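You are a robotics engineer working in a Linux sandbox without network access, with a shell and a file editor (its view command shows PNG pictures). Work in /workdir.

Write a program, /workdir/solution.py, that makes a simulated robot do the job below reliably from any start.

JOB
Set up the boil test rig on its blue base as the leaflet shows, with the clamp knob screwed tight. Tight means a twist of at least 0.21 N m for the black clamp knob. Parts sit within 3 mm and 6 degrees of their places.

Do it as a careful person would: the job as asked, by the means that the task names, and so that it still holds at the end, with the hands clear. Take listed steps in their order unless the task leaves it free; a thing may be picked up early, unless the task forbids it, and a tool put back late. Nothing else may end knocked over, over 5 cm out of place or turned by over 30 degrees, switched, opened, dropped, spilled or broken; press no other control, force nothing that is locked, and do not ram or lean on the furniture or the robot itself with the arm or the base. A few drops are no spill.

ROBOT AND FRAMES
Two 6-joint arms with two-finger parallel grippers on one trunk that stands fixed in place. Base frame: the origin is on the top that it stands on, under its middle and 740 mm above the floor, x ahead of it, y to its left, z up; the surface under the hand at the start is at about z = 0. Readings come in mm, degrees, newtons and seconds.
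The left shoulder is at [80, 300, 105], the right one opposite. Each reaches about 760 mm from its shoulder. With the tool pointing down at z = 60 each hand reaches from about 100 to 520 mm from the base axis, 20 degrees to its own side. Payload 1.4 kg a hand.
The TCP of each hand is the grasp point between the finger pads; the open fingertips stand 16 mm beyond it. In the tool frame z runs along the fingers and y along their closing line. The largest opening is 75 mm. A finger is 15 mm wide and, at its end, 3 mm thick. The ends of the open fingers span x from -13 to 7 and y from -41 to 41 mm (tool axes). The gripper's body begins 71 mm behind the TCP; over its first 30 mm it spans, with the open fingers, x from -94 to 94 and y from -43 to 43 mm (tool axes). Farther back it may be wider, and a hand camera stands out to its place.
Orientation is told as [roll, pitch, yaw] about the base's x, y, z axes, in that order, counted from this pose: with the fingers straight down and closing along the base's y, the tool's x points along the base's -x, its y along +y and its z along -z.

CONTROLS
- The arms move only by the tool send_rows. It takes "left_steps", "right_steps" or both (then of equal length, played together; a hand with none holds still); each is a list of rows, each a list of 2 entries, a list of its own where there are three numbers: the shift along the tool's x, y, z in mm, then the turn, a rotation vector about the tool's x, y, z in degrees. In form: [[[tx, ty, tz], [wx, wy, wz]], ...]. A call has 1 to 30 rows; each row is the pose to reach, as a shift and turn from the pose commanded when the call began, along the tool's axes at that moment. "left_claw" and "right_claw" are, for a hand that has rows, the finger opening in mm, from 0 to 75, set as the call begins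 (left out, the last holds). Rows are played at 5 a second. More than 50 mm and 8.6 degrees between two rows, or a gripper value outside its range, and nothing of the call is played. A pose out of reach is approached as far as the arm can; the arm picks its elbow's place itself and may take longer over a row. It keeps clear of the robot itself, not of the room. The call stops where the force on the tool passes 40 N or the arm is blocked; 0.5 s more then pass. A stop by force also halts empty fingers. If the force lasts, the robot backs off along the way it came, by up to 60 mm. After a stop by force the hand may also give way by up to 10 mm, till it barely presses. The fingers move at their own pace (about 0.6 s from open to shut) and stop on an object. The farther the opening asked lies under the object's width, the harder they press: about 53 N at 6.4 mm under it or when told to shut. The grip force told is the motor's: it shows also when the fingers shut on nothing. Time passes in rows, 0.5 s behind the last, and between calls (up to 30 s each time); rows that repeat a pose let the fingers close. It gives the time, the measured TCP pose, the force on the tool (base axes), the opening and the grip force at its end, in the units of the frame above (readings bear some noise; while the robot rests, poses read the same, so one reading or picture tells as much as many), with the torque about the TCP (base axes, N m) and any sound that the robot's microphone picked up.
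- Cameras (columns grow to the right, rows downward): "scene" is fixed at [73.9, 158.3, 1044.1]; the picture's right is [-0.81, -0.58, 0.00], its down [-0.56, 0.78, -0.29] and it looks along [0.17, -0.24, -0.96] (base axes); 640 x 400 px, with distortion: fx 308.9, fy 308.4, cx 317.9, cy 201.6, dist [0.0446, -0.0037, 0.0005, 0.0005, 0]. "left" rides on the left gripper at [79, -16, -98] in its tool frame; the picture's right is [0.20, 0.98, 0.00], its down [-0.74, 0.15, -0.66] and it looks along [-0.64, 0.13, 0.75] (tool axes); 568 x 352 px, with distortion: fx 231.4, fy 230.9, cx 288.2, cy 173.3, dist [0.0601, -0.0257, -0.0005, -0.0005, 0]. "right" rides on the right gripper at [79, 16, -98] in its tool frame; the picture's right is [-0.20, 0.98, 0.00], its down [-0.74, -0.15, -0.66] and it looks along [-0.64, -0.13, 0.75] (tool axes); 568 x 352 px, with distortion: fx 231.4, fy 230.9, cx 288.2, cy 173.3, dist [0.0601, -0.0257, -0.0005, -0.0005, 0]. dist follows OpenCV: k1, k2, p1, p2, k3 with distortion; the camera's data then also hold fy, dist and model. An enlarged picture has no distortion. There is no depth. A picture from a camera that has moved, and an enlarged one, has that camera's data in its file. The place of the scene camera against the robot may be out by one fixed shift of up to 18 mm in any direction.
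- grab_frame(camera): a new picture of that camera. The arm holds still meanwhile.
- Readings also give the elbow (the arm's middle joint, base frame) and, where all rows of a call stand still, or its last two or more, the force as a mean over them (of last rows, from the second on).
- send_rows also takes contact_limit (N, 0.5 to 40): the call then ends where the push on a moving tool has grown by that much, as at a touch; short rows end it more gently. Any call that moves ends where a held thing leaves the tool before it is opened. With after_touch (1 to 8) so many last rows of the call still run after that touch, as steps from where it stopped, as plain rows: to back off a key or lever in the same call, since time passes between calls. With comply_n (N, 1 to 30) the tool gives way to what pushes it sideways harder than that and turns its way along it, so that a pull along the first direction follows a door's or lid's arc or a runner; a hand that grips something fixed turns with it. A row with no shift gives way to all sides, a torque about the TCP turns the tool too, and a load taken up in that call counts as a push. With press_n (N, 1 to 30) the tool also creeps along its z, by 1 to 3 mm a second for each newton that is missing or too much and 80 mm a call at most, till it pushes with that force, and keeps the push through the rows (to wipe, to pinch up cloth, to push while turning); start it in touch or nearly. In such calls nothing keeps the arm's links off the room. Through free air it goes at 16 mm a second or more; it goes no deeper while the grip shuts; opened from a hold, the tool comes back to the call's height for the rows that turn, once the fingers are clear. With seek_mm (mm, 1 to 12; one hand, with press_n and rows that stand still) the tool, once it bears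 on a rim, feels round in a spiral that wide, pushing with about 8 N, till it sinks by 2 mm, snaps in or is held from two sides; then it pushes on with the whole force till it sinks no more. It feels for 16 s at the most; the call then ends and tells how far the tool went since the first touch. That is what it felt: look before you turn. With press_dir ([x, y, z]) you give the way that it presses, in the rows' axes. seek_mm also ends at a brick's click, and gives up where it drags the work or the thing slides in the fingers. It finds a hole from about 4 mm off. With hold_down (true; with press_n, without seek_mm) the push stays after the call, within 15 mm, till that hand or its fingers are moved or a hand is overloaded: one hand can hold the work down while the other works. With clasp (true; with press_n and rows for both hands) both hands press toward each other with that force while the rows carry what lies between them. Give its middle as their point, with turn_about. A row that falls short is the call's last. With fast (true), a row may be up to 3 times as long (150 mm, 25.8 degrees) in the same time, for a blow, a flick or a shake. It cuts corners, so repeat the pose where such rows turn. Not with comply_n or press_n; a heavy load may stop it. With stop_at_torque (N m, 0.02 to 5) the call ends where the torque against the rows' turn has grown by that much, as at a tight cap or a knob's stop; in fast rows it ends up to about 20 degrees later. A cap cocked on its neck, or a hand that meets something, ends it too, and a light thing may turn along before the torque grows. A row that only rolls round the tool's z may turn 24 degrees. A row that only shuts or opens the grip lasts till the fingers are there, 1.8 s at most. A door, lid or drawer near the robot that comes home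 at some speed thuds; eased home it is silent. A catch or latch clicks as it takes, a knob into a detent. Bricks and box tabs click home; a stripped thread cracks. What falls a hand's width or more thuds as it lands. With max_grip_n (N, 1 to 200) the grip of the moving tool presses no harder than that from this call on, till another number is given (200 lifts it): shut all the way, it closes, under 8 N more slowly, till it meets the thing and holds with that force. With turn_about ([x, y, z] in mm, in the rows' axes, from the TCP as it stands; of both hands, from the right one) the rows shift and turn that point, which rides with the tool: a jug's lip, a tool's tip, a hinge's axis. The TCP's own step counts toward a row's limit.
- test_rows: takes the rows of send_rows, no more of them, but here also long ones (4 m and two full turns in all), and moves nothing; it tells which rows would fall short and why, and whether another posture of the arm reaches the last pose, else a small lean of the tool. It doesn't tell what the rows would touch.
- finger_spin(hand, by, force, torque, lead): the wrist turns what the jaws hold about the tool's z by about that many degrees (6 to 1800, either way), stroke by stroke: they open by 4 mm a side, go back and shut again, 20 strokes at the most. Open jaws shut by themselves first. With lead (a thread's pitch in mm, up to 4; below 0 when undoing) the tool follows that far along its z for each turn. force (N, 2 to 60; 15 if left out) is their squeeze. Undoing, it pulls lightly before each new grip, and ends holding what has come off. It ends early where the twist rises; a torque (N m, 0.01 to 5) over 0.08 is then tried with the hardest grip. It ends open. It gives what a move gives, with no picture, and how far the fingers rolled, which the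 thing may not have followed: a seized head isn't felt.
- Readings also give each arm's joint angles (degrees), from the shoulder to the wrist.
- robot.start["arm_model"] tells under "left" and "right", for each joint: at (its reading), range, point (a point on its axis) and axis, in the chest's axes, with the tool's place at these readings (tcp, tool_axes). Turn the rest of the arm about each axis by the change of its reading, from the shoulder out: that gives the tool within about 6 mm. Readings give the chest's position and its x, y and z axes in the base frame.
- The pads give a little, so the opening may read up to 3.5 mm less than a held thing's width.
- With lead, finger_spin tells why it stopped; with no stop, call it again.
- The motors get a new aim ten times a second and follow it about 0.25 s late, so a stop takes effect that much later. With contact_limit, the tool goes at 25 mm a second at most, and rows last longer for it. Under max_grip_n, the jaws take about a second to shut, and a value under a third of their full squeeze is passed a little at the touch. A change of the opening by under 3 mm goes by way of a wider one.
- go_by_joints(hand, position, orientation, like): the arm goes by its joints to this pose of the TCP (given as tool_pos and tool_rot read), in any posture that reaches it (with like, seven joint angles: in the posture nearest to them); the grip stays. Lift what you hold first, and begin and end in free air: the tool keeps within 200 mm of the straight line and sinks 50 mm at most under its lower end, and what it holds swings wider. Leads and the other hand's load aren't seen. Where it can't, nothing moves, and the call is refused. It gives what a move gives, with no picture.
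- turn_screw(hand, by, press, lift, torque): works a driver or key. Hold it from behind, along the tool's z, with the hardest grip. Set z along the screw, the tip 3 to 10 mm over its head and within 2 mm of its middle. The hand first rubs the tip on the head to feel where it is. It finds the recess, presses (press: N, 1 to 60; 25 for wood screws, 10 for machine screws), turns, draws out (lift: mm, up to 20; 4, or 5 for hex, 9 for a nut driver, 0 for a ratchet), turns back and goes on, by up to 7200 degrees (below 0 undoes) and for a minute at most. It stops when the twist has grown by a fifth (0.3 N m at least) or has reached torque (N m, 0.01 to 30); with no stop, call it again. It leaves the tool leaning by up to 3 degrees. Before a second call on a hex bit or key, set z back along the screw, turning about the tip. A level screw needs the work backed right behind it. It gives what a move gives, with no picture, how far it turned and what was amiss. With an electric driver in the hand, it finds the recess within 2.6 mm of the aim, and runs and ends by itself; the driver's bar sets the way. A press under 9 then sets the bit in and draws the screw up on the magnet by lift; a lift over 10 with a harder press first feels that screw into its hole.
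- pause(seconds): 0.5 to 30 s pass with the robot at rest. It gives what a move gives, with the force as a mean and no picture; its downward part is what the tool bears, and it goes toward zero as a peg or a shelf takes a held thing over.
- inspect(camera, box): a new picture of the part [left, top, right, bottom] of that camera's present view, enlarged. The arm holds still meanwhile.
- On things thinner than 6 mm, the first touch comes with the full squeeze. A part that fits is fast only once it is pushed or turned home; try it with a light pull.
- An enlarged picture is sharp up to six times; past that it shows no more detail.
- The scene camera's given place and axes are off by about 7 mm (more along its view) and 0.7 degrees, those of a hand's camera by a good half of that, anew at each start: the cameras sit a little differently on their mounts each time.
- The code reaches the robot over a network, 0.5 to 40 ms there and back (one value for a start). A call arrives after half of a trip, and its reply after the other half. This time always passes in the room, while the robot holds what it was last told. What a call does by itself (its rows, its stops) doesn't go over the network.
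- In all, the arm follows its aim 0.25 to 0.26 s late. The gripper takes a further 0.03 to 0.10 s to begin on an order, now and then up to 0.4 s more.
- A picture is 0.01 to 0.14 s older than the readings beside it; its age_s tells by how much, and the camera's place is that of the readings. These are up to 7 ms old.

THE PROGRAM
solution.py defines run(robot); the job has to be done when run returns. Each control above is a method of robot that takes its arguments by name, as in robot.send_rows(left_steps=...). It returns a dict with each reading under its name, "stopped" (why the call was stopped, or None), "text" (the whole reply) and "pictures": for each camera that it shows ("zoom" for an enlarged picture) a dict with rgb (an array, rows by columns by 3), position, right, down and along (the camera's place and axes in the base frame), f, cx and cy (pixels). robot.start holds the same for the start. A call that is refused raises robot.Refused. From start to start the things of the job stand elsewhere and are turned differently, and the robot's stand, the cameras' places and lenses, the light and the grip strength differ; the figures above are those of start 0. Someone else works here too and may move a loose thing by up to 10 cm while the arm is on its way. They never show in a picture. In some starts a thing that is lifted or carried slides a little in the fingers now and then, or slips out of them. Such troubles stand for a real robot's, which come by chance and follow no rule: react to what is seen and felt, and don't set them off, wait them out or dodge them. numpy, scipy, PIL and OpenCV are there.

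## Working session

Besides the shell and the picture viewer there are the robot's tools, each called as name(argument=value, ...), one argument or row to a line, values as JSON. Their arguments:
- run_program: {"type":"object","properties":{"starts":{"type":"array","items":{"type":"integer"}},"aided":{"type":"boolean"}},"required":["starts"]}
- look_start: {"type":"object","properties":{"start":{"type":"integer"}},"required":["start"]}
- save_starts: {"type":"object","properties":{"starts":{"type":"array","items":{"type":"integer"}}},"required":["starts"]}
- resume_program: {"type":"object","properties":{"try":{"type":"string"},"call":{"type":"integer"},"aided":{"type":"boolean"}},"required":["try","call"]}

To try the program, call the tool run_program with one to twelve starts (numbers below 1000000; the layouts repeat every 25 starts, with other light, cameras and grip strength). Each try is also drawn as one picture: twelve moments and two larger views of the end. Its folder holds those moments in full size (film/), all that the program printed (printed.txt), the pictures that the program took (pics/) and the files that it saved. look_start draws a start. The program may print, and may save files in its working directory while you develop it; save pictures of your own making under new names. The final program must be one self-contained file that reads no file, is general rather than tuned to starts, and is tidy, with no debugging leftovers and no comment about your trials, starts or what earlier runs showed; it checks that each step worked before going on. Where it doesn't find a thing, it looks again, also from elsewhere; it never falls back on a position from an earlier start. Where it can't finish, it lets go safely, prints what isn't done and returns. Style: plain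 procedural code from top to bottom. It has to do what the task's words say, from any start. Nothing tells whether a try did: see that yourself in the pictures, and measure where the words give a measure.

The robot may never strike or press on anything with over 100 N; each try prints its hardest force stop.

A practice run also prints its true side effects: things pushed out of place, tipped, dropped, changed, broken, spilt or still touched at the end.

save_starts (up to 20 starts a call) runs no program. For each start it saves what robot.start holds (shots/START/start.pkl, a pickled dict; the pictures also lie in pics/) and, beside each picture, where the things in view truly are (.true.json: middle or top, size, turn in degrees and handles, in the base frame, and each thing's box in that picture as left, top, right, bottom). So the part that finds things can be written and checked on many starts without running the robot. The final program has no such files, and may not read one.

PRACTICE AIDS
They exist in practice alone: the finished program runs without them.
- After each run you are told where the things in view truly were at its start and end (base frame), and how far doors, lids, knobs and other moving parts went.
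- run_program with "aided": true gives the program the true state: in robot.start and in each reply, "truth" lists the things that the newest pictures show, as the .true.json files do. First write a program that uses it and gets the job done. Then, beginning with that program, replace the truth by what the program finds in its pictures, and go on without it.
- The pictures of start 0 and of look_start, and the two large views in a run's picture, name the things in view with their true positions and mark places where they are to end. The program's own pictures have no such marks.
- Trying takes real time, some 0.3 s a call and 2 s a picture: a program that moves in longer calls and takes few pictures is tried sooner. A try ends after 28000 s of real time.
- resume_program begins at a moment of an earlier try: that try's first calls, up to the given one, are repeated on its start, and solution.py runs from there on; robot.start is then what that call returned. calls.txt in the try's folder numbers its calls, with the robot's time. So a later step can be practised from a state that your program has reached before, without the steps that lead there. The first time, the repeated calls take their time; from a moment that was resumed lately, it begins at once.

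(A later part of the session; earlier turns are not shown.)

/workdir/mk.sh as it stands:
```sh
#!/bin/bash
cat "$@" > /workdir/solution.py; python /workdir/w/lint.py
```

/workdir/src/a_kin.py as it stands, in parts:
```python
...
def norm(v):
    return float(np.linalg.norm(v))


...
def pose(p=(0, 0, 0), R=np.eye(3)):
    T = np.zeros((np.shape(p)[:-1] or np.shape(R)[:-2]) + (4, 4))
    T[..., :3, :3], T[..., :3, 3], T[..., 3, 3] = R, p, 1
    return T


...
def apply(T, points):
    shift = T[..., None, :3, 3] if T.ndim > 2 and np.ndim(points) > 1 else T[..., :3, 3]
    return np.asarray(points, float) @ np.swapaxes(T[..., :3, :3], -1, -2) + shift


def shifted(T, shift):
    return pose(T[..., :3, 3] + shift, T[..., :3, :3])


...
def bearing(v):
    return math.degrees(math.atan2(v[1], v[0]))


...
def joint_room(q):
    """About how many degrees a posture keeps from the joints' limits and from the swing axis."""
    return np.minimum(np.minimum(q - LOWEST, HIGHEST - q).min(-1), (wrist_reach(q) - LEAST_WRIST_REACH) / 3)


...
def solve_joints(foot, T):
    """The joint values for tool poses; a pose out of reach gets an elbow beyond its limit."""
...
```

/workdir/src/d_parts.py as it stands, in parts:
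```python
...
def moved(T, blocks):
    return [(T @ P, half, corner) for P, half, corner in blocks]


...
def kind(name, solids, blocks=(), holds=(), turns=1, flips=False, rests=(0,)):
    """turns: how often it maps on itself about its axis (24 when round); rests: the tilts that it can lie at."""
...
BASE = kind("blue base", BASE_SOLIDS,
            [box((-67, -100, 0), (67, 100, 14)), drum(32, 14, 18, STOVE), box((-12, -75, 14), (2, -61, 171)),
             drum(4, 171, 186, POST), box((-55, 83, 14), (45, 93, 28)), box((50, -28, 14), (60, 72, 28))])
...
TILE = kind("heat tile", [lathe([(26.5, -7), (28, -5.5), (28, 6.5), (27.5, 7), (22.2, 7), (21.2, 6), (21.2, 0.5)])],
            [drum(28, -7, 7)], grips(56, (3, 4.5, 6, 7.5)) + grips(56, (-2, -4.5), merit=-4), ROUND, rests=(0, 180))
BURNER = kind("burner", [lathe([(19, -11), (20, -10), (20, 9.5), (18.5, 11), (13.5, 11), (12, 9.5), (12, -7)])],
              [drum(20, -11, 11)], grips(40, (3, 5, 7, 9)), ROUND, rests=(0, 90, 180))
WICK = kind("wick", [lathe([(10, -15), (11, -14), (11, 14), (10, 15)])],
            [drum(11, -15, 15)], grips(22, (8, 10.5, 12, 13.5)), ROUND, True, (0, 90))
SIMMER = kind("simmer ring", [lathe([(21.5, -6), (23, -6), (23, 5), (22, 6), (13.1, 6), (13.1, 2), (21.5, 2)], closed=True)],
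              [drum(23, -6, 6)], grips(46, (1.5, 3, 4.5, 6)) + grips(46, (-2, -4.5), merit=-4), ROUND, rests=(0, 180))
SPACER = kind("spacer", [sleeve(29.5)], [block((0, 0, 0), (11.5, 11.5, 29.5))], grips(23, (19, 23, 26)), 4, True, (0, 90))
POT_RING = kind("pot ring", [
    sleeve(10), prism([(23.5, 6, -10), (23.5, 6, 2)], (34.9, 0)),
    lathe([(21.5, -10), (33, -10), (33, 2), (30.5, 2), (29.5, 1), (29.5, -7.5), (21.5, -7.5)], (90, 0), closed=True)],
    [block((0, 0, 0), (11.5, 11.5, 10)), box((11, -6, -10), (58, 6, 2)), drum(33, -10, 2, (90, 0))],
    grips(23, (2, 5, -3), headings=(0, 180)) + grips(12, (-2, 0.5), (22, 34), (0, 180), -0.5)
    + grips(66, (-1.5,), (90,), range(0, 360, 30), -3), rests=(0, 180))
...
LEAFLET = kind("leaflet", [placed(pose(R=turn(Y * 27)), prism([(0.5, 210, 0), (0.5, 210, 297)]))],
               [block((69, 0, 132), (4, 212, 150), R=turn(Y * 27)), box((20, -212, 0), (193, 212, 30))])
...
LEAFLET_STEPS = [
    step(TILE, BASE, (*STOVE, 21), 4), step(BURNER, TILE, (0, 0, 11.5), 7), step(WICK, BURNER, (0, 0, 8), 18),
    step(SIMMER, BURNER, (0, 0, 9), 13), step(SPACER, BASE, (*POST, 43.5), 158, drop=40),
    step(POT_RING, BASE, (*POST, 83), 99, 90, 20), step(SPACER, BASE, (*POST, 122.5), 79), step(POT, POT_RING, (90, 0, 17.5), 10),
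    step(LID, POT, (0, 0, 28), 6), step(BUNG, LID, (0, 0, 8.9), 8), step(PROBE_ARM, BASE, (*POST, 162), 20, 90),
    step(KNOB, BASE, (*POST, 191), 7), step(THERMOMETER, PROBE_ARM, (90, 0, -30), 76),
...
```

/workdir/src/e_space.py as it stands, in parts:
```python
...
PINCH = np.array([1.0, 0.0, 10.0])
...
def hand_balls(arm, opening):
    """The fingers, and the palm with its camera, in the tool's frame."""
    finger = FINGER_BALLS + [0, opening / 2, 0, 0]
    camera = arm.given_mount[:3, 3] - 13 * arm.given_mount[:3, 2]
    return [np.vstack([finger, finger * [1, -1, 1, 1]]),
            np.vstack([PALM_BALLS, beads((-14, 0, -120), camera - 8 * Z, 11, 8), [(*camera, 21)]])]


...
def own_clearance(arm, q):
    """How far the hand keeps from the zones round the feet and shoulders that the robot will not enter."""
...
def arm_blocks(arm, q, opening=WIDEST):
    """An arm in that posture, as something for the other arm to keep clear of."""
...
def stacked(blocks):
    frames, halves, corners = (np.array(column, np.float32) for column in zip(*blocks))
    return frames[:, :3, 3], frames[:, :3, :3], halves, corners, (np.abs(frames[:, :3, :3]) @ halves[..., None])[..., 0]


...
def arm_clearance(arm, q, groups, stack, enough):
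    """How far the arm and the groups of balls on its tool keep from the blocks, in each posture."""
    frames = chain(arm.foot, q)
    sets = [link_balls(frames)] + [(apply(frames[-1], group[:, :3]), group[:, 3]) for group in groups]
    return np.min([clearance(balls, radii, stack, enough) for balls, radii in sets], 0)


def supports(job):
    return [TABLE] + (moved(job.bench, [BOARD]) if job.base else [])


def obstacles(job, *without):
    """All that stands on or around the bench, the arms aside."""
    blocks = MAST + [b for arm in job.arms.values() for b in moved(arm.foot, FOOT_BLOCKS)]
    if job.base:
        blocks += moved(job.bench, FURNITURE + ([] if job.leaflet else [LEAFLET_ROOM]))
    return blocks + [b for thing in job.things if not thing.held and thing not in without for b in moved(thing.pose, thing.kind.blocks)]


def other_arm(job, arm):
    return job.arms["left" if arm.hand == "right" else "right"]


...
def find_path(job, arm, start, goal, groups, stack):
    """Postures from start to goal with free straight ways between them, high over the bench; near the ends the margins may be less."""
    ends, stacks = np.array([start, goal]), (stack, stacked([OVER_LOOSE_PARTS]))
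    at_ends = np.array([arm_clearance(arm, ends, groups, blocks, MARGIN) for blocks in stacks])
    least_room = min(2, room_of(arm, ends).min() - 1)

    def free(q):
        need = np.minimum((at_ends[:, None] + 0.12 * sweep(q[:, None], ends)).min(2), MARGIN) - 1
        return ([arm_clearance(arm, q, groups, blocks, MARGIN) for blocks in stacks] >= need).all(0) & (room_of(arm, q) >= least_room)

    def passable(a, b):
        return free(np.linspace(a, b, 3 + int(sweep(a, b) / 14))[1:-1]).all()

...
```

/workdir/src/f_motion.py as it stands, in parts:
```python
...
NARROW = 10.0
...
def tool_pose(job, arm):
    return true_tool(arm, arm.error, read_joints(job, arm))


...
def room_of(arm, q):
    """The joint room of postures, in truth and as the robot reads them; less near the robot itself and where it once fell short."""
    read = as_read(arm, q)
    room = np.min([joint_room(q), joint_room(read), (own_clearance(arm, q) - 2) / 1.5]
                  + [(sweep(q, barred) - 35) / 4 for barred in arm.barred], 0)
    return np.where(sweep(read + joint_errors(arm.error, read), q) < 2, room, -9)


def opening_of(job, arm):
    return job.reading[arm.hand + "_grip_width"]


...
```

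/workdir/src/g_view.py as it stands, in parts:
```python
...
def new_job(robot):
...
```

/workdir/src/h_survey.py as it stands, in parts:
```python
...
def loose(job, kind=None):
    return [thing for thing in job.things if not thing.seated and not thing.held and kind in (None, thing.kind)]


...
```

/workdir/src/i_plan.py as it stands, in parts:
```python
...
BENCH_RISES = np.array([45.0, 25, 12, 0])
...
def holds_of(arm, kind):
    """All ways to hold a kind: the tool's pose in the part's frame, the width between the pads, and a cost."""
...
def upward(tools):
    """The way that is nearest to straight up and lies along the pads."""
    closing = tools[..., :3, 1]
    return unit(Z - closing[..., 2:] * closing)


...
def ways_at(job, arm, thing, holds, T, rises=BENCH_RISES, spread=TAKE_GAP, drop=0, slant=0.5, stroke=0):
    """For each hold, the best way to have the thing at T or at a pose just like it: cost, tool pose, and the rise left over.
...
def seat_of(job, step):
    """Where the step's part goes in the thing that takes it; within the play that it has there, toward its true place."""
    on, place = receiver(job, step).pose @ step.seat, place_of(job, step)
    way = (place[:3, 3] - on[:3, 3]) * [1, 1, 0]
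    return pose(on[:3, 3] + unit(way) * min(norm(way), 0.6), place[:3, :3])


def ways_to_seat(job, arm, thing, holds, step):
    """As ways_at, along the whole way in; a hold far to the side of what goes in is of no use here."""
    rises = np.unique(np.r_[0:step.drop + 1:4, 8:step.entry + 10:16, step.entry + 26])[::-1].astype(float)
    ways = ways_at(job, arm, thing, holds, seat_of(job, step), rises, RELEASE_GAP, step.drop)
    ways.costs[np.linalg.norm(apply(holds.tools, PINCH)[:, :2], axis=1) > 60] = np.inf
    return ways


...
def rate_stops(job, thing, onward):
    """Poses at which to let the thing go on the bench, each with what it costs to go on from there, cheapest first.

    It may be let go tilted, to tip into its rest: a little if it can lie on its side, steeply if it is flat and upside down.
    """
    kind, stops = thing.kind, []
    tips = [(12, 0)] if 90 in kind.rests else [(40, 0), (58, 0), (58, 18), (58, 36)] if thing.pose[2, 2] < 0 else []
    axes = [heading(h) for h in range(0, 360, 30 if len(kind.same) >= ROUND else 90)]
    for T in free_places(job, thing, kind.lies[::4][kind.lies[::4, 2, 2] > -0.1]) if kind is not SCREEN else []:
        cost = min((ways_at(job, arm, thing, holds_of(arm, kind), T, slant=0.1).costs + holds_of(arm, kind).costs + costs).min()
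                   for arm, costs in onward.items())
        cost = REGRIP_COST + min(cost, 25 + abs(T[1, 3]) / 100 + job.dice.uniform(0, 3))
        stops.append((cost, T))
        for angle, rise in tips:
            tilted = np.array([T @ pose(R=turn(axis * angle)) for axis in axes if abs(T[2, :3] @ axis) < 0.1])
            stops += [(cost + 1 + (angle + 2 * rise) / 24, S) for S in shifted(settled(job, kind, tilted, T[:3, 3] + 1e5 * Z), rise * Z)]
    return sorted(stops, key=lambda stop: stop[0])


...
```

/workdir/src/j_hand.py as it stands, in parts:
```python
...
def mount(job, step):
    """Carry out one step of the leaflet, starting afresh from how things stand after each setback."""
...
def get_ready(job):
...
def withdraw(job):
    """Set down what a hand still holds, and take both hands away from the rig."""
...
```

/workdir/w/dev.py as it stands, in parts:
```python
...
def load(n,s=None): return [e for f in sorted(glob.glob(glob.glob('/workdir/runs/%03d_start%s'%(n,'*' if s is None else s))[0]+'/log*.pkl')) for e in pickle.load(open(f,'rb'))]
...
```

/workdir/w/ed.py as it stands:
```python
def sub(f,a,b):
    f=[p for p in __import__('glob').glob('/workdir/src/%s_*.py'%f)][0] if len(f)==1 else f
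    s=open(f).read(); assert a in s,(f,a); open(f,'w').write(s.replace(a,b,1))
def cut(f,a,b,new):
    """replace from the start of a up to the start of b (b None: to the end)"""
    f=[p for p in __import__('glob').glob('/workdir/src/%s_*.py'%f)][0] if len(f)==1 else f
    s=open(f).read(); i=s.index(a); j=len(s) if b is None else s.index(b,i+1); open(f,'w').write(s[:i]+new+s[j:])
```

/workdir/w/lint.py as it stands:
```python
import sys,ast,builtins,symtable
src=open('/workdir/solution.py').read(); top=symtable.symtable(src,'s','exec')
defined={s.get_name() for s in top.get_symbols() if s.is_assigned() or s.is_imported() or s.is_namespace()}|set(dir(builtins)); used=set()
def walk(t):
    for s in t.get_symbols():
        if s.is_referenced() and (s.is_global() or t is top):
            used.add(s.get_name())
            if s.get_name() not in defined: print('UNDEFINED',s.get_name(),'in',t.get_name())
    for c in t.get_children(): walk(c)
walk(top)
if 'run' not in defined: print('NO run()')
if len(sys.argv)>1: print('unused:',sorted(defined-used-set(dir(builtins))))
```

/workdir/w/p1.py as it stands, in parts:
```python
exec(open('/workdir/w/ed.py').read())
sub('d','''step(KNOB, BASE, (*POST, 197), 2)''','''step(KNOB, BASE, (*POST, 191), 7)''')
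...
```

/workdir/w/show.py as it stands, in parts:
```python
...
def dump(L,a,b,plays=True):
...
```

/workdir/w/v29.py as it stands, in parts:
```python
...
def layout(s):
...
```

```bash
cd /workdir/w; cat v29.py; cat v29.txt | tail -20; cat show.py | head -80; cat dev.py; nproc; free -g
```

```text
exec(open('dev.py').read())
XS=pickle.load(open('errs.pkl','rb'))
def base_of(s):
    for k in range(s%25,30,25):
      for f in glob.glob(f'/workdir/shots/{k}/pics/000_*.true.json'):
        for t in json.load(open(f))['things']:
            if t['name']=='blue rig base': return pose((*t['centre'][:2],9))
    for k in range(s%25,30,25):
      for f in glob.glob(f'/workdir/shots/{k}/pics/000_*.true.json'):
        for t in json.load(open(f))['things']:
            if t['name']=='boil test rig board': return pose((t['centre'][0]-30,t['centre'][1],9))
    c=min((t['centre'] for t in truth(s) if t['kind']=='draft screen'),key=lambda c:c[1]); return pose((c[0]-111,c[1]-175,9))
LEAF={s:(T[1,3]-base_of(s)[1,3]) for s,T in pickle.load(open('leaf.pkl','rb')).items()}
def layout(s):
    job=new_job(Fake(s)); B=base_of(s); job.base=new_thing(job,BASE,B); job.bench=B; job.leaflet=new_thing(job,LEAFLET,B@pose((205,LEAF.get(s,-30),-9)))
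    for i,a in enumerate(job.arms.values()): a.error=XS[(2*s+i)%6]
    park_arms(job) if 'park_arms' in globals() else 0
    for t in truth(s):
        k=K[t['kind']]
        if k is SCREEN: continue
        R=turn(Z*t['yaw'])@turn(X*(0 if t['tilt']<45 else t['tilt']))
        T=settled(job,k,pose(t['centre']-R@k.middle,R),t['centre']+1e5*Z); new_thing(job,k,T)
    for T in HOLDERS: new_thing(job,SCREEN,B@T)
    return job
def safe(job,t,st):
    if len(loose(job,st.kind))<2: return 0
    try: return plan_take(job,t,st,False).cost
    except Trouble: return 99
def lean_of(T): return math.degrees(math.atan2(-T[2,0],-T[2,2]))
if __name__=='__main__':
  for s in map(int,sys.argv[1:]):
    job=layout(s); out=[]
    for st in LEAFLET_STEPS:
        th=loose(job,st.kind); t0=time.time()
        if not th: th=[new_thing(job,st.kind,pose((200,0,50)))]; out.append(st.kind.name[:5]+' ?')
        else:
          try:
            th.sort(key=lambda t:safe(job,t,st)); p=plan_take(job,th[0],st,False); G=inverse(th[0].pose)@p.tool
            w=ways_to_seat(job,p.arm,th[0],Record(tools=G[None],widths=np.array([p.width])),st)
            out.append('%s %s%.0f/%.0f'%(st.kind.name[:5],p.arm.hand[0],lean_of(p.tool),p.cost)+('v%d'%w.left[0] if w.left[0] and p.direct else '')+(' V(%.0fs)'%(time.time()-t0) if not p.direct else ''))
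          except Trouble as e: out.append(st.kind.name[:5]+' NONE(%.0fs)'%(time.time()-t0))
        th[0].pose=seat_of(job,st); th[0].seated=True; job.mounted.append(th[0])
    print(s,job.base.pose[:2,3].astype(int),'|'.join(out),flush=True)
1 [ 314 -120] heat  l23/3|burne l23/2|wick l23/3|simme l23/1|space r60/3v20|pot r r22/6 V(4s)|space NONE(4s)|pot l30/0|lid r45/4|bung r23/3|probe r-0/11 V(4s)|knob r30/1|therm r-38/4|draft l38/1|draft r53/1
2 [314  80] heat  l23/3|burne l22/2|wick l45/7|simme l23/1|space l60/3v20|pot r l45/6v20|space r45/1|pot r30/0|lid l22/3|bung l23/3|probe r30/6|knob r30/1|therm l30/3|draft l-23/3|draft r60/2
3 [314 180] heat  l23/3|burne l23/2|wick l23/3|simme l23/1|space r60/3v20|pot r l38/7 V(4s)|space l45/1|pot r53/2|lid l23/3|bung l23/3|probe r45/1|knob l45/1|therm r-23/3|draft l38/2|draft l7/4
4 [314  80] heat  l23/3|burne r22/2|wick l23/3|simme l23/0|space r60/3v20|pot r r23/6 V(4s)|space r38/7|pot r30/0|lid l23/3|bung r30/3|probe r22/5 V(4s)|knob l30/0|therm l-30/3|draft l-23/3|draft r60/3
5 [314  80] heat  l23/3|burne l-30/6|wick l23/3|simme l23/1|space l60/3v20|pot r r30/7 V(4s)|space l45/1|pot l23/0|lid l23/3|bung l23/3|probe r38/5 V(4s)|knob r38/1|therm r-38/2|draft l-23/3|draft r60/2
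6 [ 314 -120] heat  l23/3|burne l23/2|wick l23/3|simme l23/1|space r60/3v12|pot r r23/6 V(3s)|space r30/6|pot l30/0|lid r38/3|bung r23/3|probe r38/11 V(4s)|knob r38/1|therm r-38/3|draft l38/1|draft l38/1
7 [314  80] heat  l23/3|burne l23/2|wick l23/3|simme l23/1|space r60/3v20|pot r l23/12 V(4s)|space r45/1|pot l22/0|lid l23/3|bung r30/3|probe r23/5 V(6s)|knob r38/1|therm r-30/3|draft l-23/3|draft r60/3
8 [314  80] heat  l23/3|burne l-7/2|wick ?|simme l30/1|space r60/3v20|pot r l45/2|space r45/1|pot l23/0|lid l23/3|bung r30/3|probe l38/1|knob r38/1|therm r8/6 V(4s)|draft l-23/3|draft r60/2
9 [314 180] heat  l-0/3|burne l-0/2|wick l23/3|simme l23/1|space l60/3v20|pot r l45/4|space l53/1|pot l23/0|lid l23/3|bung l23/3|probe r23/5 V(5s)|knob l-15/2|therm l-30/2|draft l38/2|draft l7/4
10 [314  80] heat  l23/3|burne l23/2|wick l15/3|simme l23/1|space r68/3|pot r r23/6 V(3s)|space r-0/3|pot l23/0|lid l23/3|bung r30/3|probe r-15/8 V(4s)|knob l30/0|therm r0/5|draft l-23/3|draft r60/3
11 [314 130] heat  l23/3|burne l-15/3|wick l23/3|simme l23/1|space r-23/2v8|pot r r23/6 V(6s)|space l53/1|pot ?|lid l23/3|bung r38/3|probe l38/1|knob l30/0|therm r-38/2|draft l38/2|draft l7/4
12 [ 314 -120] heat  l23/3|burne l22/2|wick l23/3|simme l23/1|space l60/3v20|pot r r-0/12 V(3s)|space r38/8|pot l30/0|lid r23/3|bung r30/3|probe r38/7 V(4s)|knob r38/1|therm r-24/2|draft l38/1|draft l38/1
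13 [ 314 -120] heat  r23/3|burne l23/2|wick l23/3|simme l23/1|space l60/3v20|pot r r23/6 V(2s)|space r38/1|pot l30/0|lid r23/3|bung r22/3|probe r45/4|knob r30/0|therm r-38/2|draft l38/1|draft r53/1
14 [ 314 -120] heat  l23/3|burne l23/2|wick l30/3|simme l23/1|space r-30/6v12|pot r r23/6 V(3s)|space r38/1|pot l30/0|lid l30/3|bung r15/3|probe r45/4|knob r30/0|therm r-15/3|draft l38/1|draft r53/1
15 [ 314 -120] heat  l23/3|burne l23/2|wick l23/3|simme r23/1|space l60/3v20|pot r r23/6 V(3s)|space r45/1|pot r22/0|lid l30/3|bung r22/3|probe r23/6 V(5s)|knob r38/1|therm r-38/8|draft l38/1|draft l38/1
16 [314 -20] heat  l23/3|burne l23/2|wick l23/3|simme r23/1|space r-22/2|pot r r23/6 V(4s)|space r-30/13|pot r45/1|lid l23/3|bung r45/15 V(16s)|probe r23/5 V(7s)|knob ?|therm l-15/2|draft l38/1|draft r68/3
17 [264  80] heat  ?|burne r45/4|wick l30/3|simme l23/1|space r60/3v20|pot r r15/6 V(4s)|space r38/1|pot l23/0|lid l23/3|bung r23/3|probe l45/3|knob r38/1|therm l-22/3|draft l38/3|draft r60/2
18 [314 -20] heat  l23/3|burne l22/2|wick l-0/3|simme r23/1|space l60/3v20|pot r r53/3v12|space l45/1|pot l23/0|lid r38/4|bung r23/3|probe r45/6 V(4s)|knob r38/1|therm r0/4|draft l38/1|draft l7/5
19 [314  80] heat  r23/3|burne ?|wick l15/3|simme l22/1|space r68/2|pot r r53/2v12|space l45/1|pot l22/0|lid l22/3|bung l23/3|probe r38/2|knob l30/0|therm r23/6 V(4s)|draft l-23/3|draft r60/3
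20 [314  30] heat  l23/3|burne l-7/5|wick l23/3|simme l23/1|space l60/3v20|pot r r23/6 V(4s)|space r45/1|pot l22/0|lid l23/4|bung r23/3|probe r22/5 V(4s)|knob r30/0|therm r-22/9 V(4s)|draft l38/3|draft l7/4
exec(open('dev.py').read())
def dump(L,a,b,plays=True):
    for i in range(a,min(b,len(L))):
        e=L[i]; t=e['tag']
        if t=='play' and plays:
            h=e['hand']; r=e['reading']; print(i,'%.1f'%r['time'],'/'.join(e['by'][:2]),h[0],len(e['aims']),'p',np.round(apply(e['tool'],PINCH),1),'F',r[h+'_wrist_force'],'w',r[h+'_grip_width'],r[h+'_grip_force'],(r['stopped'] or '')[:50],' '.join(x for x in e['text'].split('\n') if x.startswith('heard')))
        elif t not in('play','pic'):
            d={k:(np.round(v,2) if isinstance(v,(float,np.floating)) else v) for k,v in e.items() if k not in('state','tag','pose','before','rig','goal','force','stopped')}
            if 'before' in e: d['moved']=nudge_of(inverse(e['before'])@e['pose'],np.zeros(3))
            print(i,t,' '.join(f'{k}={v}' for k,v in d.items()))
def pics(L,idx,cols=3,scale=1,extra=True):
    ims=[]
    for i in idx:
        e=L[i]; p=L[e['n']] if 'n' in e else e; pic=unpack(p); items=[]; back=inverse(pic['pose'])
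        if e['tag']=='hold': items=[(K[e['kind']].shape,back@p['state']['arms'][pic['hand']]['tool']@e['pose'])]
        elif e['tag']=='rig':
            D=e['pose']@inverse(p['state']['things'][0][1]); items=[(K[n].shape,back@D@T) for n,T,h,sd in p['state']['things'] if sd and n!='leaflet']
        elif 'kind' in e: items=[(K[e['kind']].shape,back@e['pose'])]
        elif extra: items=[(K[n].shape,back@T) for n,T,h,sd in p['state']['things'] if not h and n!='leaflet']
        ims.append(overlay(pic,items,scale,count=int(500*scale),text=f"{i} {e['tag']} {e.get('share',0):.2f}"))
    sheet(ims,cols)
def find(L,tag,**k): return [i for i,e in enumerate(L) if e['tag']==tag and all(e.get(a)==b for a,b in k.items())]
if __name__=='__main__' and len(sys.argv)>3:
    L=load(int(sys.argv[1]),int(sys.argv[2]))
    if sys.argv[3]=='d': dump(L,int(sys.argv[4]),int(sys.argv[5]))
    if sys.argv[3]=='t':
        ts=[i for i,e in enumerate(L) if 'reading' in e and float(sys.argv[4])<=e['reading']['time']<=float(sys.argv[5])]; dump(L,ts[0],ts[-1]+2,len(sys.argv)<7)
    if sys.argv[3]=='p': pics(L,[int(x) for x in sys.argv[4:]])
import sys,glob,pickle,time,os
for _f in sorted(glob.glob('/workdir/src/[a-y]_*.py')): exec(compile(open(_f).read(),_f,'exec'))
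np.set_printoptions(precision=2,suppress=True,linewidth=200)
def load(n,s=None): return [e for f in sorted(glob.glob(glob.glob('/workdir/runs/%03d_start%s'%(n,'*' if s is None else s))[0]+'/log*.pkl')) for e in pickle.load(open(f,'rb'))]
def shot(e):
    c,p=list(e['pictures'].items())[0]; p=dict(p); p['rgb']=cv2.imdecode(p['rgb'],1); return p
def campose(p): return pose(p['position'],Rotation.from_matrix(np.array([p['right'],p['down'],p['along']]).T).as_matrix())
def sheet(ims,cols,name='/workdir/w/a.png',size=None):
    size=size or (ims[0].shape[1],ims[0].shape[0])
    ims=[cv2.resize(i,size,interpolation=cv2.INTER_AREA) if (i.shape[1],i.shape[0])!=size else i for i in ims]
    while len(ims)%cols: ims.append(np.zeros_like(ims[0]))
    cv2.imwrite(name,np.vstack([np.hstack(ims[i:i+cols]) for i in range(0,len(ims),cols)])[...,::-1])
def gam(im,g=0.6): return (255*(im/255.)**g).astype(np.uint8)
def overlay(pic,items,scale=1,count=900,g=0.7,blockers=(),text=None,im=None):
    if im is None: im=cv2.resize(gam(pic['rgb'],g),None,fx=scale,fy=scale,interpolation=cv2.INTER_CUBIC)
    for k,(m,T) in enumerate(items):
        P,_,o,_=visible_edges(pic,m,T,count,blockers)
        for u,oo in zip((project(pic,apply(T,P))+0.5)*scale-0.5,o):
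            x,y=int(round(u[0])),int(round(u[1])); im[y,x]=[(255,0,255),(0,255,0),(255,255,0),(0,255,255)][k%4] 
    if text: cv2.putText(im,text,(3,14),0,0.45,(255,255,255),1)
    return im
def edge_samples(shape,eye,count,sharp=0.85):
    front=(shape["N"]@eye>shape["D"])[shape["sides"]]; outline=front[:,0]!=front[:,1]
    use=np.flatnonzero(outline|(front[:,0]&shape["fold"]))
    a,b=shape["V"][shape["ends"][use]].transpose(1,0,2)
    length=np.linalg.norm(np.cross(b-a,unit(a-eye)),axis=1)+1e-9; total=np.cumsum(length)
    spots=(np.arange(count)+0.5)*total[-1]/count; k=np.searchsorted(total,spots); t=(total[k]-spots)/length[k]
    P=b[k]-t[:,None]*(b-a)[k]; seen=~hidden(shape,eye,P)
    return shape['ends'][use][k][seen],t[seen],P[seen],unit(b-a)[k][seen]
def fit_shape(build,par,free,views,reach=(6,4,3,2,1.5,1.5),count=900,sig=1.5,pp=None):
    """views: list of [T_cam_obj,[pics],blockers]; par dict; updates in place"""
    p0=dict(par)
    for px in reach:
        m=build(par); dV=[]
        for k in free: dV.append((build({**par,k:par[k]+0.01})['V']-m['V'])/0.01)
        dV=np.array(dV); n=len(free); D=[]
        for v in views:
            T=v[0]; rows=[]
            for pic in v[1]:
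                e,t,P,W=edge_samples(m,inverse(T)[:3,3],count); keep=in_frame(pic,apply(T,P))
                for o,To in (v[2] if len(v)>2 else []):
                    b=inverse(To); keep&=~hidden(o,b[:3,3],apply(b@T,P))
                if keep.sum()<5: continue
                e,t,P,W=e[keep],t[keep],P[keep],W[keep]
                uv,ac,al=edge_normals(pic,T,P,W); J=motion_rows(pic,T,P,ac,m['middle'])
                dP=dV[:,e[:,1]]*(1-t)[None,:,None]+dV[:,e[:,0]]*t[None,:,None]
                rows.append((J,np.einsum('kni,ni->nk',dP,J[:,:3]),*edge_candidates(pic,uv,ac,al,math.ceil(max(1.5*px,4)))))
            D.append([np.concatenate(x) for x in zip(*rows)] if rows else None)
        x=np.zeros(n+6*len(views))
        for sp in px*np.array([.8,.8,.65,.5,.5,.5]):
            H=np.eye(len(x))*1e-2; g=np.zeros(len(x)); H[:n,:n]=np.eye(n)/sig**2; g[:n]=-(np.array([par[k]-p0[k] for k in free])+x[:n])/sig**2
            for i,d in enumerate(D):
                if d is None: continue
                idx=np.r_[0:n,n+6*i:n+6*i+6]; J=np.hstack([d[1],d[0]])
                miss,tr=match(d[2],d[3],J@x[idx],sp); w=tr/(3*max(sp,1)**2)
                H[np.ix_(idx,idx)]+=J.T@(J*w[:,None]); g[idx]+=J.T@(w*miss)
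                if pp is not None: H[np.ix_(idx[n:],idx[n:])]+=pp; g[idx[n:]]-=pp@x[idx[n:]]
            x+=np.linalg.solve(H,g)
        for i,k in enumerate(free): par[k]+=x[i]
        for i,v in enumerate(views): v[0]=v[0]@nudge(x[n+6*i:n+6*i+6],m['middle'])
    sd=np.sqrt(np.diag(np.linalg.inv(H)))
    print(' '.join('%s=%.2f(%.2f)'%(k,par[k],s) for k,s in zip(free,sd)))
def swing(pic,T,mid,duv):
    v=apply(T,mid); w=v+np.r_[duv*v[2]/pic['f'],0]; ax=np.cross(unit(v),unit(w))
    return pose(R=turn(np.degrees(ax)))@T
def rough(pic,m,T,px=70,sights=None,prior=None,most=3,shrink=3,reach=(16,10,5,2.5)):
    best=None
    for sc,d in best_shifts(pic,m,T,px,shrink,most):
        r=fit_pose(m,swing(pic,T,m['middle'],d),sights or [(pic,np.eye(4),[])],held_by(15,4) if prior is None else prior,reach)
        if best is None or r[1]>best[1]: best=r
    return best
def joints_of(hand, reading):
    a = reading[hand + "_joint angles"]; m = {'left':-1,'right':1}[hand]
    return np.array([m * a[0], a[1], a[3] - 90, a[4], m * (a[5] - 90), m * a[6]])
def unpack(e):
    p=e['pic']; pic=picture_of(dict(rgb=cv2.imdecode(p['jpg'],1),f=p['f'],cx=p['centre'][0],cy=p['centre'][1]))
    pic.update(pose=p['pose'],joints=p['joints'],hand=p['hand'],grippers=[(gripper_mesh(a['opening']),a['tool']) for a in e['state']['arms'].values()])
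    return pic
class Fake:
    """kinematic stand-in"""
    def __init__(s,n):
        s.start=pickle.load(open(f'/workdir/shots/{n}/start.pkl','rb')); s.r={k:v for k,v in s.start.items() if k!='pictures'}; s.calls=0
    def send_rows(s,**k):
        for h in HANDS:
            if h+'_steps' in k:
                T0=tool_reading(h,s.r); prev=T0; assert len(k[h+'_steps'])<=30
                for t,w in k[h+'_steps']:
                    T=T0@pose(t,turn(w)); g=gap(prev,T); assert g[0]<50 and g[1]<8.6,g; prev=T
                s.r=dict(s.r); s.r[h+'_tool_pos']=T[:3,3]; s.r[h+'_tool_rot']=Rotation.from_matrix(T[:3,:3]@TOOL_DOWN).as_euler('xyz',degrees=True)
                q=solve_joints(FOOT[h],T); m=-1 if h=='left' else 1; s.r[h+'_joint angles']=[m*q[0],q[1],0,q[2]+90,q[3],m*q[4]+90,m*q[5]]
                if h+'_claw' in k: s.r[h+'_grip_width']=k[h+'_claw']
                s.r['time']+=0.2*len(k[h+'_steps'])+.55
        s.r['stopped']=None; return s.r
    def pause(s,seconds): s.r['time']+=seconds; return s.r
    def inspect(s,camera,box): return {'pictures':{'zoom':s.start['pictures'][camera]}}
def use(f): exec(open(f).read().split('\nif __name__')[0],globals())
import json
NAMES={'round heat tile':'heat tile','brass test burner':'burner','white wick roll':'wick','copper simmer ring':'simmer ring','black spacer':'spacer','red pot ring':'pot ring','small test pot':'pot','cork lid':'lid','orange probe bung':'bung','green probe arm':'probe arm','dial thermometer':'thermometer','draft screen':'draft screen','black clamp knob':'knob'}
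def truth(s):
    out={}
    for k in range(s%25,30,25):
      for f in glob.glob(f'/workdir/shots/{k}/pics/000_*.true.json'):
        for t in json.load(open(f))['things']:
            if t['name'] in NAMES and not any(o['name']==t['name'] and norm(np.subtract(o['centre'],t['centre']))<8 for o in out.values()): out[len(out)]=t
    return [dict(t,kind=NAMES[t['name']],centre=np.array(t['centre'])) for t in out.values()]
def mosaic(e):
    """one big picture from the tiles"""
    p=e['pic']; k=3; big=np.zeros((352*k,568*k,3),np.uint8); f=p['f']*k; c=(p['centre']+.5)*k-.5
    for t in e['tiles']:
        im=cv2.imdecode(t['jpg'],1); s=f/t['f']; M=np.array([[s,0,c[0]-s*t['centre'][0]],[0,s,c[1]-s*t['centre'][1]]])
        w=cv2.warpAffine(im,M,(568*k,352*k),flags=cv2.INTER_CUBIC,borderMode=cv2.BORDER_REPLICATE)
        m=cv2.dilate(cv2.warpAffine(np.ones(im.shape[:2],np.uint8),M,(568*k,352*k),flags=cv2.INTER_NEAREST),np.ones((3,3)))>0
        ref=cv2.resize(cv2.imdecode(p['jpg'],1),(568*k,352*k)); g=ref[m].mean(0)/w[m].mean(0)
        big[m]=np.clip(w[m]*g,0,255)
    return dict(rgb=big,f=f,centre=c)
def crop(big,box):
    l,t,r,b=np.array(box)*3.; s=568/(r-l)
    M=np.array([[s,0,-s*(l-.5)-.5],[0,s,-s*(t-.5)-.5]])
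    return dict(rgb=cv2.warpAffine(big['rgb'],M,(568,352),flags=cv2.INTER_CUBIC,borderMode=cv2.BORDER_REPLICATE),f=big['f']*s,cx=s*big['centre'][0]+M[0,2],cy=s*big['centre'][1]+M[1,2])
STARTS18=[0,2,5,9,10,11,12,14,16,18,21,23]
def job_at(s,e,known=True):
    """a job in the state of log entry e"""
    st=pickle.load(open(f'/workdir/shots/{s%25}/start.pkl','rb')); job=Record(reading=e['reading'],arms={},dice=np.random.default_rng(0))
    for h,a in e['state']['arms'].items():
        arm=Record(hand=h,error=a['error'],given_mount=a['given_mount'],load=None,hold=None); arm.foot=FOOT[h]; job.arms[h]=arm
    K={k.name:k for k in [BASE,LEAFLET]+PARTS}
    job.things=[Record(kind=K[n],pose=T,held=hd,seated=sd) for n,T,hd,sd in e['state']['things'] if T is not None]
    job.base,job.leaflet=job.things[:2]
    return job
PARTS=[st.kind for st in LEAFLET_STEPS]
K={k.name:k for k in [BASE,LEAFLET]+PARTS}
def emulate(job,e):
    """make look() cut its pictures from the mosaic of this log entry"""
    big=[]; wide=unpack(e); arm=job.arms[wide['hand']]; arm.lens={k:wide[k] for k in('f','centre','size')}; arm.bulge=0
    def inspect(camera,box):
        if box[2]-box[0]>560: return {'pictures':{'zoom':dict(rgb=wide['rgb'],f=wide['f'],cx=wide['centre'][0],cy=wide['centre'][1])}}
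        if not big: big.append(mosaic(e))
        return {'pictures':{'zoom':crop(big[0],box)}}
    job.robot=Record(inspect=inspect); return arm
def job_from(run,s,e=None,ck=None):
    """the job of a checkpoint of that run, put into the state of log entry e"""
    class U(pickle.Unpickler):
        def persistent_load(s,p): return None if p=='robot' else [] if p=='none' else K[p]
        def find_class(s,m,n): return Record if n=='SimpleNamespace' else super().find_class(m,n)
    job=U(open(sorted(glob.glob('/workdir/runs/%03d_start%s/ck_%s_*.pkl'%(run,s,'*' if ck is None else ck)))[0],'rb')).load()
    if e is not None:
        job.reading=e['reading']; job.things=[Record(kind=K[n],pose=T,held=hd,seated=sd) for n,T,hd,sd in e['state']['things']]
        job.base=job.things[0]; job.leaflet=job.things[1] if job.things[1].kind is LEAFLET else None
        for h,a in e['state']['arms'].items():
            arm=job.arms[h]; arm.barred=[]; arm.aim,arm.hold,arm.load=a['aim'],a['hold'],a['load'] and job.things[a['load']]
    return job
2
               total        used        free      shared  buff/cache   available
Mem:               3           0           3           0           0           3
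Swap:              0           0           0
```

```bash
cd /workdir/w; cat > t2.py <<'E'
exec(open('v29.py').read().split("\nif __name__")[0])
job=layout(1)
th=min(loose(job,SPACER),key=lambda t:norm(t.pose[:2,3]-(163,-264))); print(th.pose[:3,3],bearing(th.pose[:3,0]))
for t in loose(job):
    if norm(t.pose[:2,3]-th.pose[:2,3])<130: print(t.kind.name,t.pose[:3,3])
for t in loose(job):
    if t.kind in (TILE,BURNER,WICK,SIMMER,POT_RING) : job.things.remove(t)
for arm in job.arms.values():
    holds=holds_of(arm,SPACER); other=other_arm(job,arm)
    around = obstacles(job, th) + arm_blocks(other, other.home, NARROW) + moved(th.pose, SPACER.blocks)
    stacks = stacked(supports(job)), stacked(around)
    tools=(th.pose@SPACER.same[:,None]@holds.tools).reshape(-1,4,4)
    tools=tools[(np.abs(tools[:,2,1])<.5)&(tools[:,2,2]<.1)]
    out=[]
    for T in tools:
        P=shifted(T,BENCH_RISES[:,None]*upward(T)); q=solve_joints(arm.foot,P)
        if joint_room(q)[-1]<0: continue
        fingers,palm=hand_balls(arm,36)
        r=room_of(arm,q); un,ar=(arm_clearance(arm,q,[fingers,palm+[0,0,0,2]],s,e) for s,e in zip(stacks,(3,6)))
        out.append((min(r.min(),ar.min()),bearing(T[:3,1]),T[:3,2],joint_room(q),own_clearance(arm,q),r,ar,apply(T,PINCH)[2]))
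    for o in sorted(out,key=lambda o:-o[0])[:5]: print(arm.hand,*[np.round(x,1) for x in o])
E
python t2.py
```

```text
[ 163.  -264.    29.5] 116.00000000000001
heat tile [ 138. -171.    7.]
spacer [ 163.  -264.    29.5]
left 1.9 26.0 [ 0.4 -0.8 -0.4] [62.8 62.8 62.8 62.8] [10.7  7.8  5.5  4.9] [5.8 3.8 2.3 1.9] [6. 6. 6. 6.] 52.5
left 1.9 26.0 [ 0.4 -0.8 -0.4] [62.8 62.8 62.8 62.8] [11.   7.9  6.   4.9] [6.  3.9 2.7 1.9] [6. 6. 6. 6.] 55.5
left 0.5 26.0 [ 0.4 -0.8 -0.4] [62.8 62.8 62.8 62.8] [10.1  7.4  5.1  2.8] [5.4 3.6 2.  0.5] [6. 6. 6. 6.] 48.5
left 0.2 26.0 [ 0.4 -0.8 -0.5] [62.1 63.9 63.9 63.9] [11.   6.9  4.4  2.3] [6.  3.3 1.6 0.2] [6. 6. 6. 6.] 55.5
left 0.1 26.0 [ 0.4 -0.8 -0.5] [62.5 63.9 63.9 63.9] [10.5  6.6  3.7  2.1] [5.7 3.  1.1 0.1] [6. 6. 6. 6.] 52.5
right 6.0 26.0 [-0.4  0.8 -0.5] [ 8.3 13.  15.9 18.6] [12.8 21.2 22.8 26.7] [ 7.2 11.9 13.9 16.5] [6. 6. 6. 6.] 10.5
right 6.0 26.0 [-0.4  0.8 -0.4] [ 7.2 11.4 14.  16.3] [17.9 21.4 23.8 28.2] [ 6.  10.2 12.9 15.2] [6. 6. 6. 6.] 6.5
right 6.0 26.0 [-0.4  0.8 -0.5] [ 9.2 13.9 16.8 19.5] [14.8 21.4 23.9 28.5] [ 8.2 12.9 14.6 17.6] [6. 6. 6. 6.] 6.5
right 6.0 26.0 [-0.3  0.7 -0.6] [11.  16.1 19.3 22.3] [11.7 21.4 24.1 27.3] [ 6.5 12.9 14.7 16.9] [6. 6. 6. 6.] 6.5
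right 6.0 26.0 [-0.4  0.8 -0.4] [ 7.8 12.  14.6 16.8] [19.7 21.7 24.7 29.6] [ 6.7 10.9 13.4 15.7] [6. 6. 6. 6.] 3.5
```

```bash
cd /workdir/w; cat > t2.py <<'E'
exec(open('v29.py').read().split("\nif __name__")[0])
job=layout(1)
th=min(loose(job,SPACER),key=lambda t:norm(t.pose[:2,3]-(163,-264)))
for st in LEAFLET_STEPS[:6]:
    t=[t for t in loose(job,st.kind) if t is not th][0]; t.pose=seat_of(job,st); t.seated=True; job.mounted.append(t)
st=LEAFLET_STEPS[6]
for arm in job.arms.values():
    holds=holds_of(arm,SPACER); w=ways_at(job,arm,th,holds,th.pose); print(arm.hand,np.isfinite(w.costs).sum(),np.sort(w.costs)[:3],np.isfinite(ways_to_seat(job,arm,th,holds,st).costs).sum())
    other=other_arm(job,arm)
    around = obstacles(job, th) + arm_blocks(other, other.home, NARROW) + moved(th.pose, SPACER.blocks)
    stacks = stacked(supports(job)), stacked(around)
    tools=(th.pose@SPACER.same[:,None]@holds.tools).reshape(-1,4,4)
    tools=tools[(np.abs(tools[:,2,1])<.5)&(tools[:,2,2]<.1)]
    out=[]
    for T in tools:
        P=shifted(T,BENCH_RISES[:,None]*upward(T)); q=solve_joints(arm.foot,P)
        if joint_room(q)[-1]<0: continue
        fingers,palm=hand_balls(arm,36)
        r=room_of(arm,q); un,ar=(arm_clearance(arm,q,[fingers,palm+[0,0,0,2]],s,e) for s,e in zip(stacks,(3,6)))
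        out.append((min(r.min(),ar.min(),un.min()+1),bearing(T[:3,1]),T[:3,2],r,un,ar,apply(T,PINCH)[2],apply(T,arm.given_mount[:3,3])[2]))
    for o in sorted(out,key=lambda o:-o[0])[:5]: print(arm.hand,*[np.round(x,1) for x in o])
E
python t2.py
```

```text
left 0 [inf inf inf] 13
left 0.2 26.0 [ 0.4 -0.8 -0.5] [6.  3.3 1.6 0.2] [3. 3. 3. 3.] [6. 6. 6. 6.] 55.5 41.6
left 0.1 26.0 [ 0.4 -0.8 -0.5] [5.7 3.  1.1 0.1] [3. 3. 3. 3.] [6. 6. 6. 6.] 52.5 38.6
left 0.1 26.0 [ 0.4 -0.8 -0.5] [5.3 2.8 0.6 0.1] [3. 3. 3. 3.] [6. 6. 6. 6.] 48.5 34.6
left -1.0 26.0 [ 0.3 -0.7 -0.6] [ 6.1  2.9  1.  -1. ] [3. 3. 3. 3.] [6.  6.  6.  4.9] 55.5 59.0
left -1.2 26.0 [ 0.3 -0.7 -0.6] [ 5.7  2.5  0.4 -1.2] [3. 3. 3. 3.] [6.  6.  6.  4.9] 52.5 56.0
right 0 [inf inf inf] 40
right -0.1 26.0 [-0.3  0.6 -0.7] [ 0.1 -0.1  2.   5.3] [3. 3. 3. 3.] [6. 6. 6. 6.] 48.5 180.1
right -0.4 26.0 [-0.3  0.6 -0.7] [-0.2 -0.4  1.2  4.1] [3. 3. 3. 3.] [6. 6. 6. 6.] 52.5 184.1
right -0.5 26.0 [-0.2  0.4 -0.9] [-0.5  3.   4.9  7.9] [3.  3.  3.  0.7] [6. 6. 6. 6.] 10.5 143.6
right -0.5 26.0 [-0.3  0.7 -0.6] [-0.5  1.2  3.8  7.5] [3.  3.  3.  0.1] [6. 6. 6. 6.] 48.5 176.0
right -0.9 26.0 [-0.3  0.6 -0.7] [-0.9 -0.5  0.7  3.2] [3. 3. 3. 3.] [6. 6. 6. 6.] 55.5 187.1
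```

```bash
cd /workdir/w; cat > e1.py <<'E'
exec(open('/workdir/w/ed.py').read())
sub('f',"(own_clearance(arm, q) - 2) / 1.5]","np.interp(own_clearance(arm, q), (-20, -4, 4, 26), (-9, 0, 1.3, 16))]")
sub('e',"least_room = min(2, room_of(arm, ends).min() - 1)","least_room = min(2, room_of(arm, ends).min() - 0.5)")
sub('i',"[(40, 0), (58, 0), (58, 18), (58, 36)]","[(40, 0), (58, 0), (58, 18), (66, 36), (66, 56)]")
E
python e1.py; (timeout 250 python v29.py 1 21 22 23 24 > o1.txt 2>&1 &) ; cat v36.py; timeout 250 python v36.py 3 2>&1 | tail; cat o1.txt
```

```text
exec(open('v29.py').read().split("if __name__")[0])
for s in map(int,sys.argv[1:]):
    job=layout(s)
    for st in LEAFLET_STEPS[:13]:
        th=loose(job,st.kind)
        if not th: th=[new_thing(job,st.kind,pose((200,0,50)))]
        t=th[0]; k=t.kind
        if 90 not in k.rests:
            mid=apply(t.pose,k.middle); R=t.pose[:3,:3]@turn(X*180); t.pose=settled(job,k,pose(mid-R@k.middle,R),mid+1e5*Z); out=[]; t0=time.time()
            for n in range(4):
                try: p=plan_take(job,t,st,False)
                except Trouble as e: out.append('NONE'); break
                out.append('%s%.0f/%.0f'%(p.arm.hand[0],lean_of(p.tool),p.cost))
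                if p.direct: break
                p.arm.hold=inverse(p.tool)@t.pose; p.arm.grip_width=p.width
                tool=best_stop(job,p.arm,t,only_hold(p.arm))[2]; T=tool@p.arm.hold; tilt=angle_between(T[:3,2],Z); out.append('-> lean %.0f tilt %.0f'%(lean_of(tool),tilt))
                goal=0 if tilt<60 else 90
                ax=unit(np.cross(Z,T[:3,2])); mid=apply(T,k.middle); R=turn(ax*(goal-tilt))@T[:3,:3]; t.pose=settled(job,k,pose(mid-R@k.middle,R),mid+1e5*Z)
            print(s,k.name,' '.join(out),'(%.0fs)'%(time.time()-t0),flush=True)
        t.pose=seat_of(job,st); t.seated=True; job.mounted.append(t)
3 heat tile l-38/22 -> lean 76 tilt 66 r-37/6 (6s)
3 simmer ring r45/22 -> lean -69 tilt 66 l53/2 (12s)
3 pot ring r-38/19 -> lean 84 tilt 58 l45/4 (9s)
3 lid NONE (5s)
3 probe arm r45/15 -> lean -77 tilt 58 r45/1 (9s)
1 [ 314 -120] heat  l23/3|burne l23/2|wick l23/3|simme l23/1|space r60/3v20|pot r r22/6 V(7s)|space l60/9|pot l30/0|lid r45/4|bung r23/3|probe r-0/11 V(7s)|knob r30/1|therm r-38/4|draft l38/1|draft r53/1
```

```bash
cd /workdir; cat > exp/log.py <<'E'

# ---- development logging (not part of the final program)
import pickle, time, traceback, os, sys, builtins
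np.set_printoptions(precision=2,suppress=True,linewidth=200)
LOG=[]; COUNT=[0]; OUT=open('out.txt','w',buffering=1)
def print(*a,**k): builtins.print(*a,file=OUT,**k); OUT.flush()
def flush():
    pickle.dump(LOG,open('log_%03d.pkl'%((COUNT[0]-1)//200),'wb')); LOG.clear()
def keep(tag,**kw):
    LOG.append(dict(tag=tag,**kw)); COUNT[0]+=1
    if len(LOG)==200: flush()
def pack(pic):
    p={k:v for k,v in pic.items() if k in('f','centre','size','pose','joints')}
    p['jpg']=cv2.imencode('.jpg',pic['rgb'],[cv2.IMWRITE_JPEG_QUALITY,93,cv2.IMWRITE_JPEG_SAMPLING_FACTOR,cv2.IMWRITE_JPEG_SAMPLING_FACTOR_444])[1]; p['hand']=pic['arm'].hand
    return p
def state(job):
    return dict(time=job.reading['time'],things=[(t.kind.name,t.pose,t.held,t.seated) for t in job.things],bench=job.bench,setbacks=job.setbacks,
      arms={h:dict(error=a.error,given_mount=a.given_mount,tool=tool_pose(job,a),opening=opening_of(job,a),hold=a.hold,aim=a.aim,home=a.home,foot=a.foot,load=a.load and job.things.index(a.load)) for h,a in job.arms.items()})
def slim(r): return {k:v for k,v in r.items() if k not in('text','pictures')}
_look=look
def look(job,arm,*a,**k):
    p=_look(job,arm,*a,**k); p['n']=COUNT[0]; keep('pic',by=sys._getframe(1).f_code.co_name,pic=pack(p),state=state(job),reading=slim(job.reading),call=job.robot.calls); return p
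_play=play
def play(job,arm,aims,*a,**k):
    done=_play(job,arm,aims,*a,**k); f=sys._getframe(1); by=[]
    while f and len(by)<4: by.append(f.f_code.co_name); f=f.f_back
    keep('play',by=by,hand=arm.hand,aims=aims,args=a,kw=k,reading=slim(job.reading),text=' '.join(x for x in job.reading['text'].split('\n') if x.startswith('heard')),tool=tool_pose(job,arm),call=job.robot.calls)
    if not done: print('  STOP',job.reading['time'],by[:3],job.stopped)
    return done
def save():
    print('cpu %.0f'%time.process_time())
    if LOG: flush()
import types
class Counted:
    def __init__(s,robot): s.robot,s.calls,s.start,s.Refused=robot,0,robot.start,robot.Refused
    def __getattr__(s,name):
        def call(**k):
            s.calls+=1; r=getattr(s.robot,name)(**k)
            if name=='send_rows' and (r['stopped'] or 'short by' in r['text']) or name=='go_by_joints' or 'heard' in r['text']:
                keep('said',call=s.calls,name=name,time=r.get('time'),text=' | '.join(x for x in r['text'].split('\n') if not x.startswith(('left_','right_','chest','time','left joints','right joints'))))
            return r
        return call
_KINDS={k.name:k for k in [BASE,LEAFLET]+[st.kind for st in LEAFLET_STEPS]}
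def checkpoint(job,name):
    class P(pickle.Pickler):
        def persistent_id(s,o):
            if o is job.robot: return 'robot'
            if o is job.wide_views: return 'none'
            if isinstance(o,Record) and _KINDS.get(getattr(o,'name',None)) is o: return o.name
        def reducer_override(s,o):
            return (types.SimpleNamespace,(),o.__dict__) if isinstance(o,Record) else NotImplemented
    job.stops=[]; job.reading=slim(job.reading)
    with open(f'ck_{name}_{job.robot.calls}.pkl','wb') as f: P(f).dump(job)
def restore(robot,path):
    class U(pickle.Unpickler):
        def persistent_load(s,p): return robot if p=='robot' else [] if p=='none' else _KINDS[p]
        def find_class(s,m,n): return Record if n=='SimpleNamespace' else super().find_class(m,n)
    return U(open(path,'rb')).load()
E
cat > exp/wrap.py <<'E'
def run(robot):
    try: run2(Counted(robot))
    except Trouble as t: builtins.print('GAVE UP',t)
    except Exception: builtins.print(''.join(traceback.format_exc().splitlines(True)[-7:]))
    finally: save()
E
cat > exp/e12.py <<'E'
def run2(robot):
    job=new_job(robot)
    try:
        get_ready(job); job.wide_views.clear()
        print(job.reading['time'],job.base.pose[:2,3],len(loose(job)))
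        for i,st in enumerate(LEAFLET_STEPS):
            checkpoint(job,i); mount(job,st)
        builtins.print('ALL DONE',job.reading['time'])
    except Trouble as t: builtins.print('GAVE UP',t)
    withdraw(job)
    keep('end',state=state(job))
E
./mk.sh src/[a-j]_*.py exp/log.py exp/wrap.py exp/e12.py; cat w/o1.txt | tail -4; df -h /workdir | tail -1; du -sh runs; pkill -f v29.py
```

```text
1 [ 314 -120] heat  l23/3|burne l23/2|wick l23/3|simme l23/1|space r60/3v20|pot r r22/6 V(7s)|space l60/9|pot l30/0|lid r45/4|bung r23/3|probe r-0/11 V(7s)|knob r30/1|therm r-38/4|draft l38/1|draft r53/1
21 [314 -20] heat  l23/3|burne l23/2|wick l22/3|simme r23/1|space l60/3v20|pot r r-38/4|space NONE(4s)|pot l23/0|lid l-30/6|bung r23/3|probe r45/2|knob r38/1|therm r0/8|draft l38/1|draft l7/5
22 [314 130] heat  l23/3|burne l23/2|wick l-0/3|simme l22/1|space r60/3v20|pot r r45/4v20|space r45/1|pot l30/0|lid l23/3|bung ?|probe l38/1|knob l30/0|therm r-38/2|draft l38/2|draft l7/4
/dev/vda        252G  2.2G   80G   3% /
536M	runs
```

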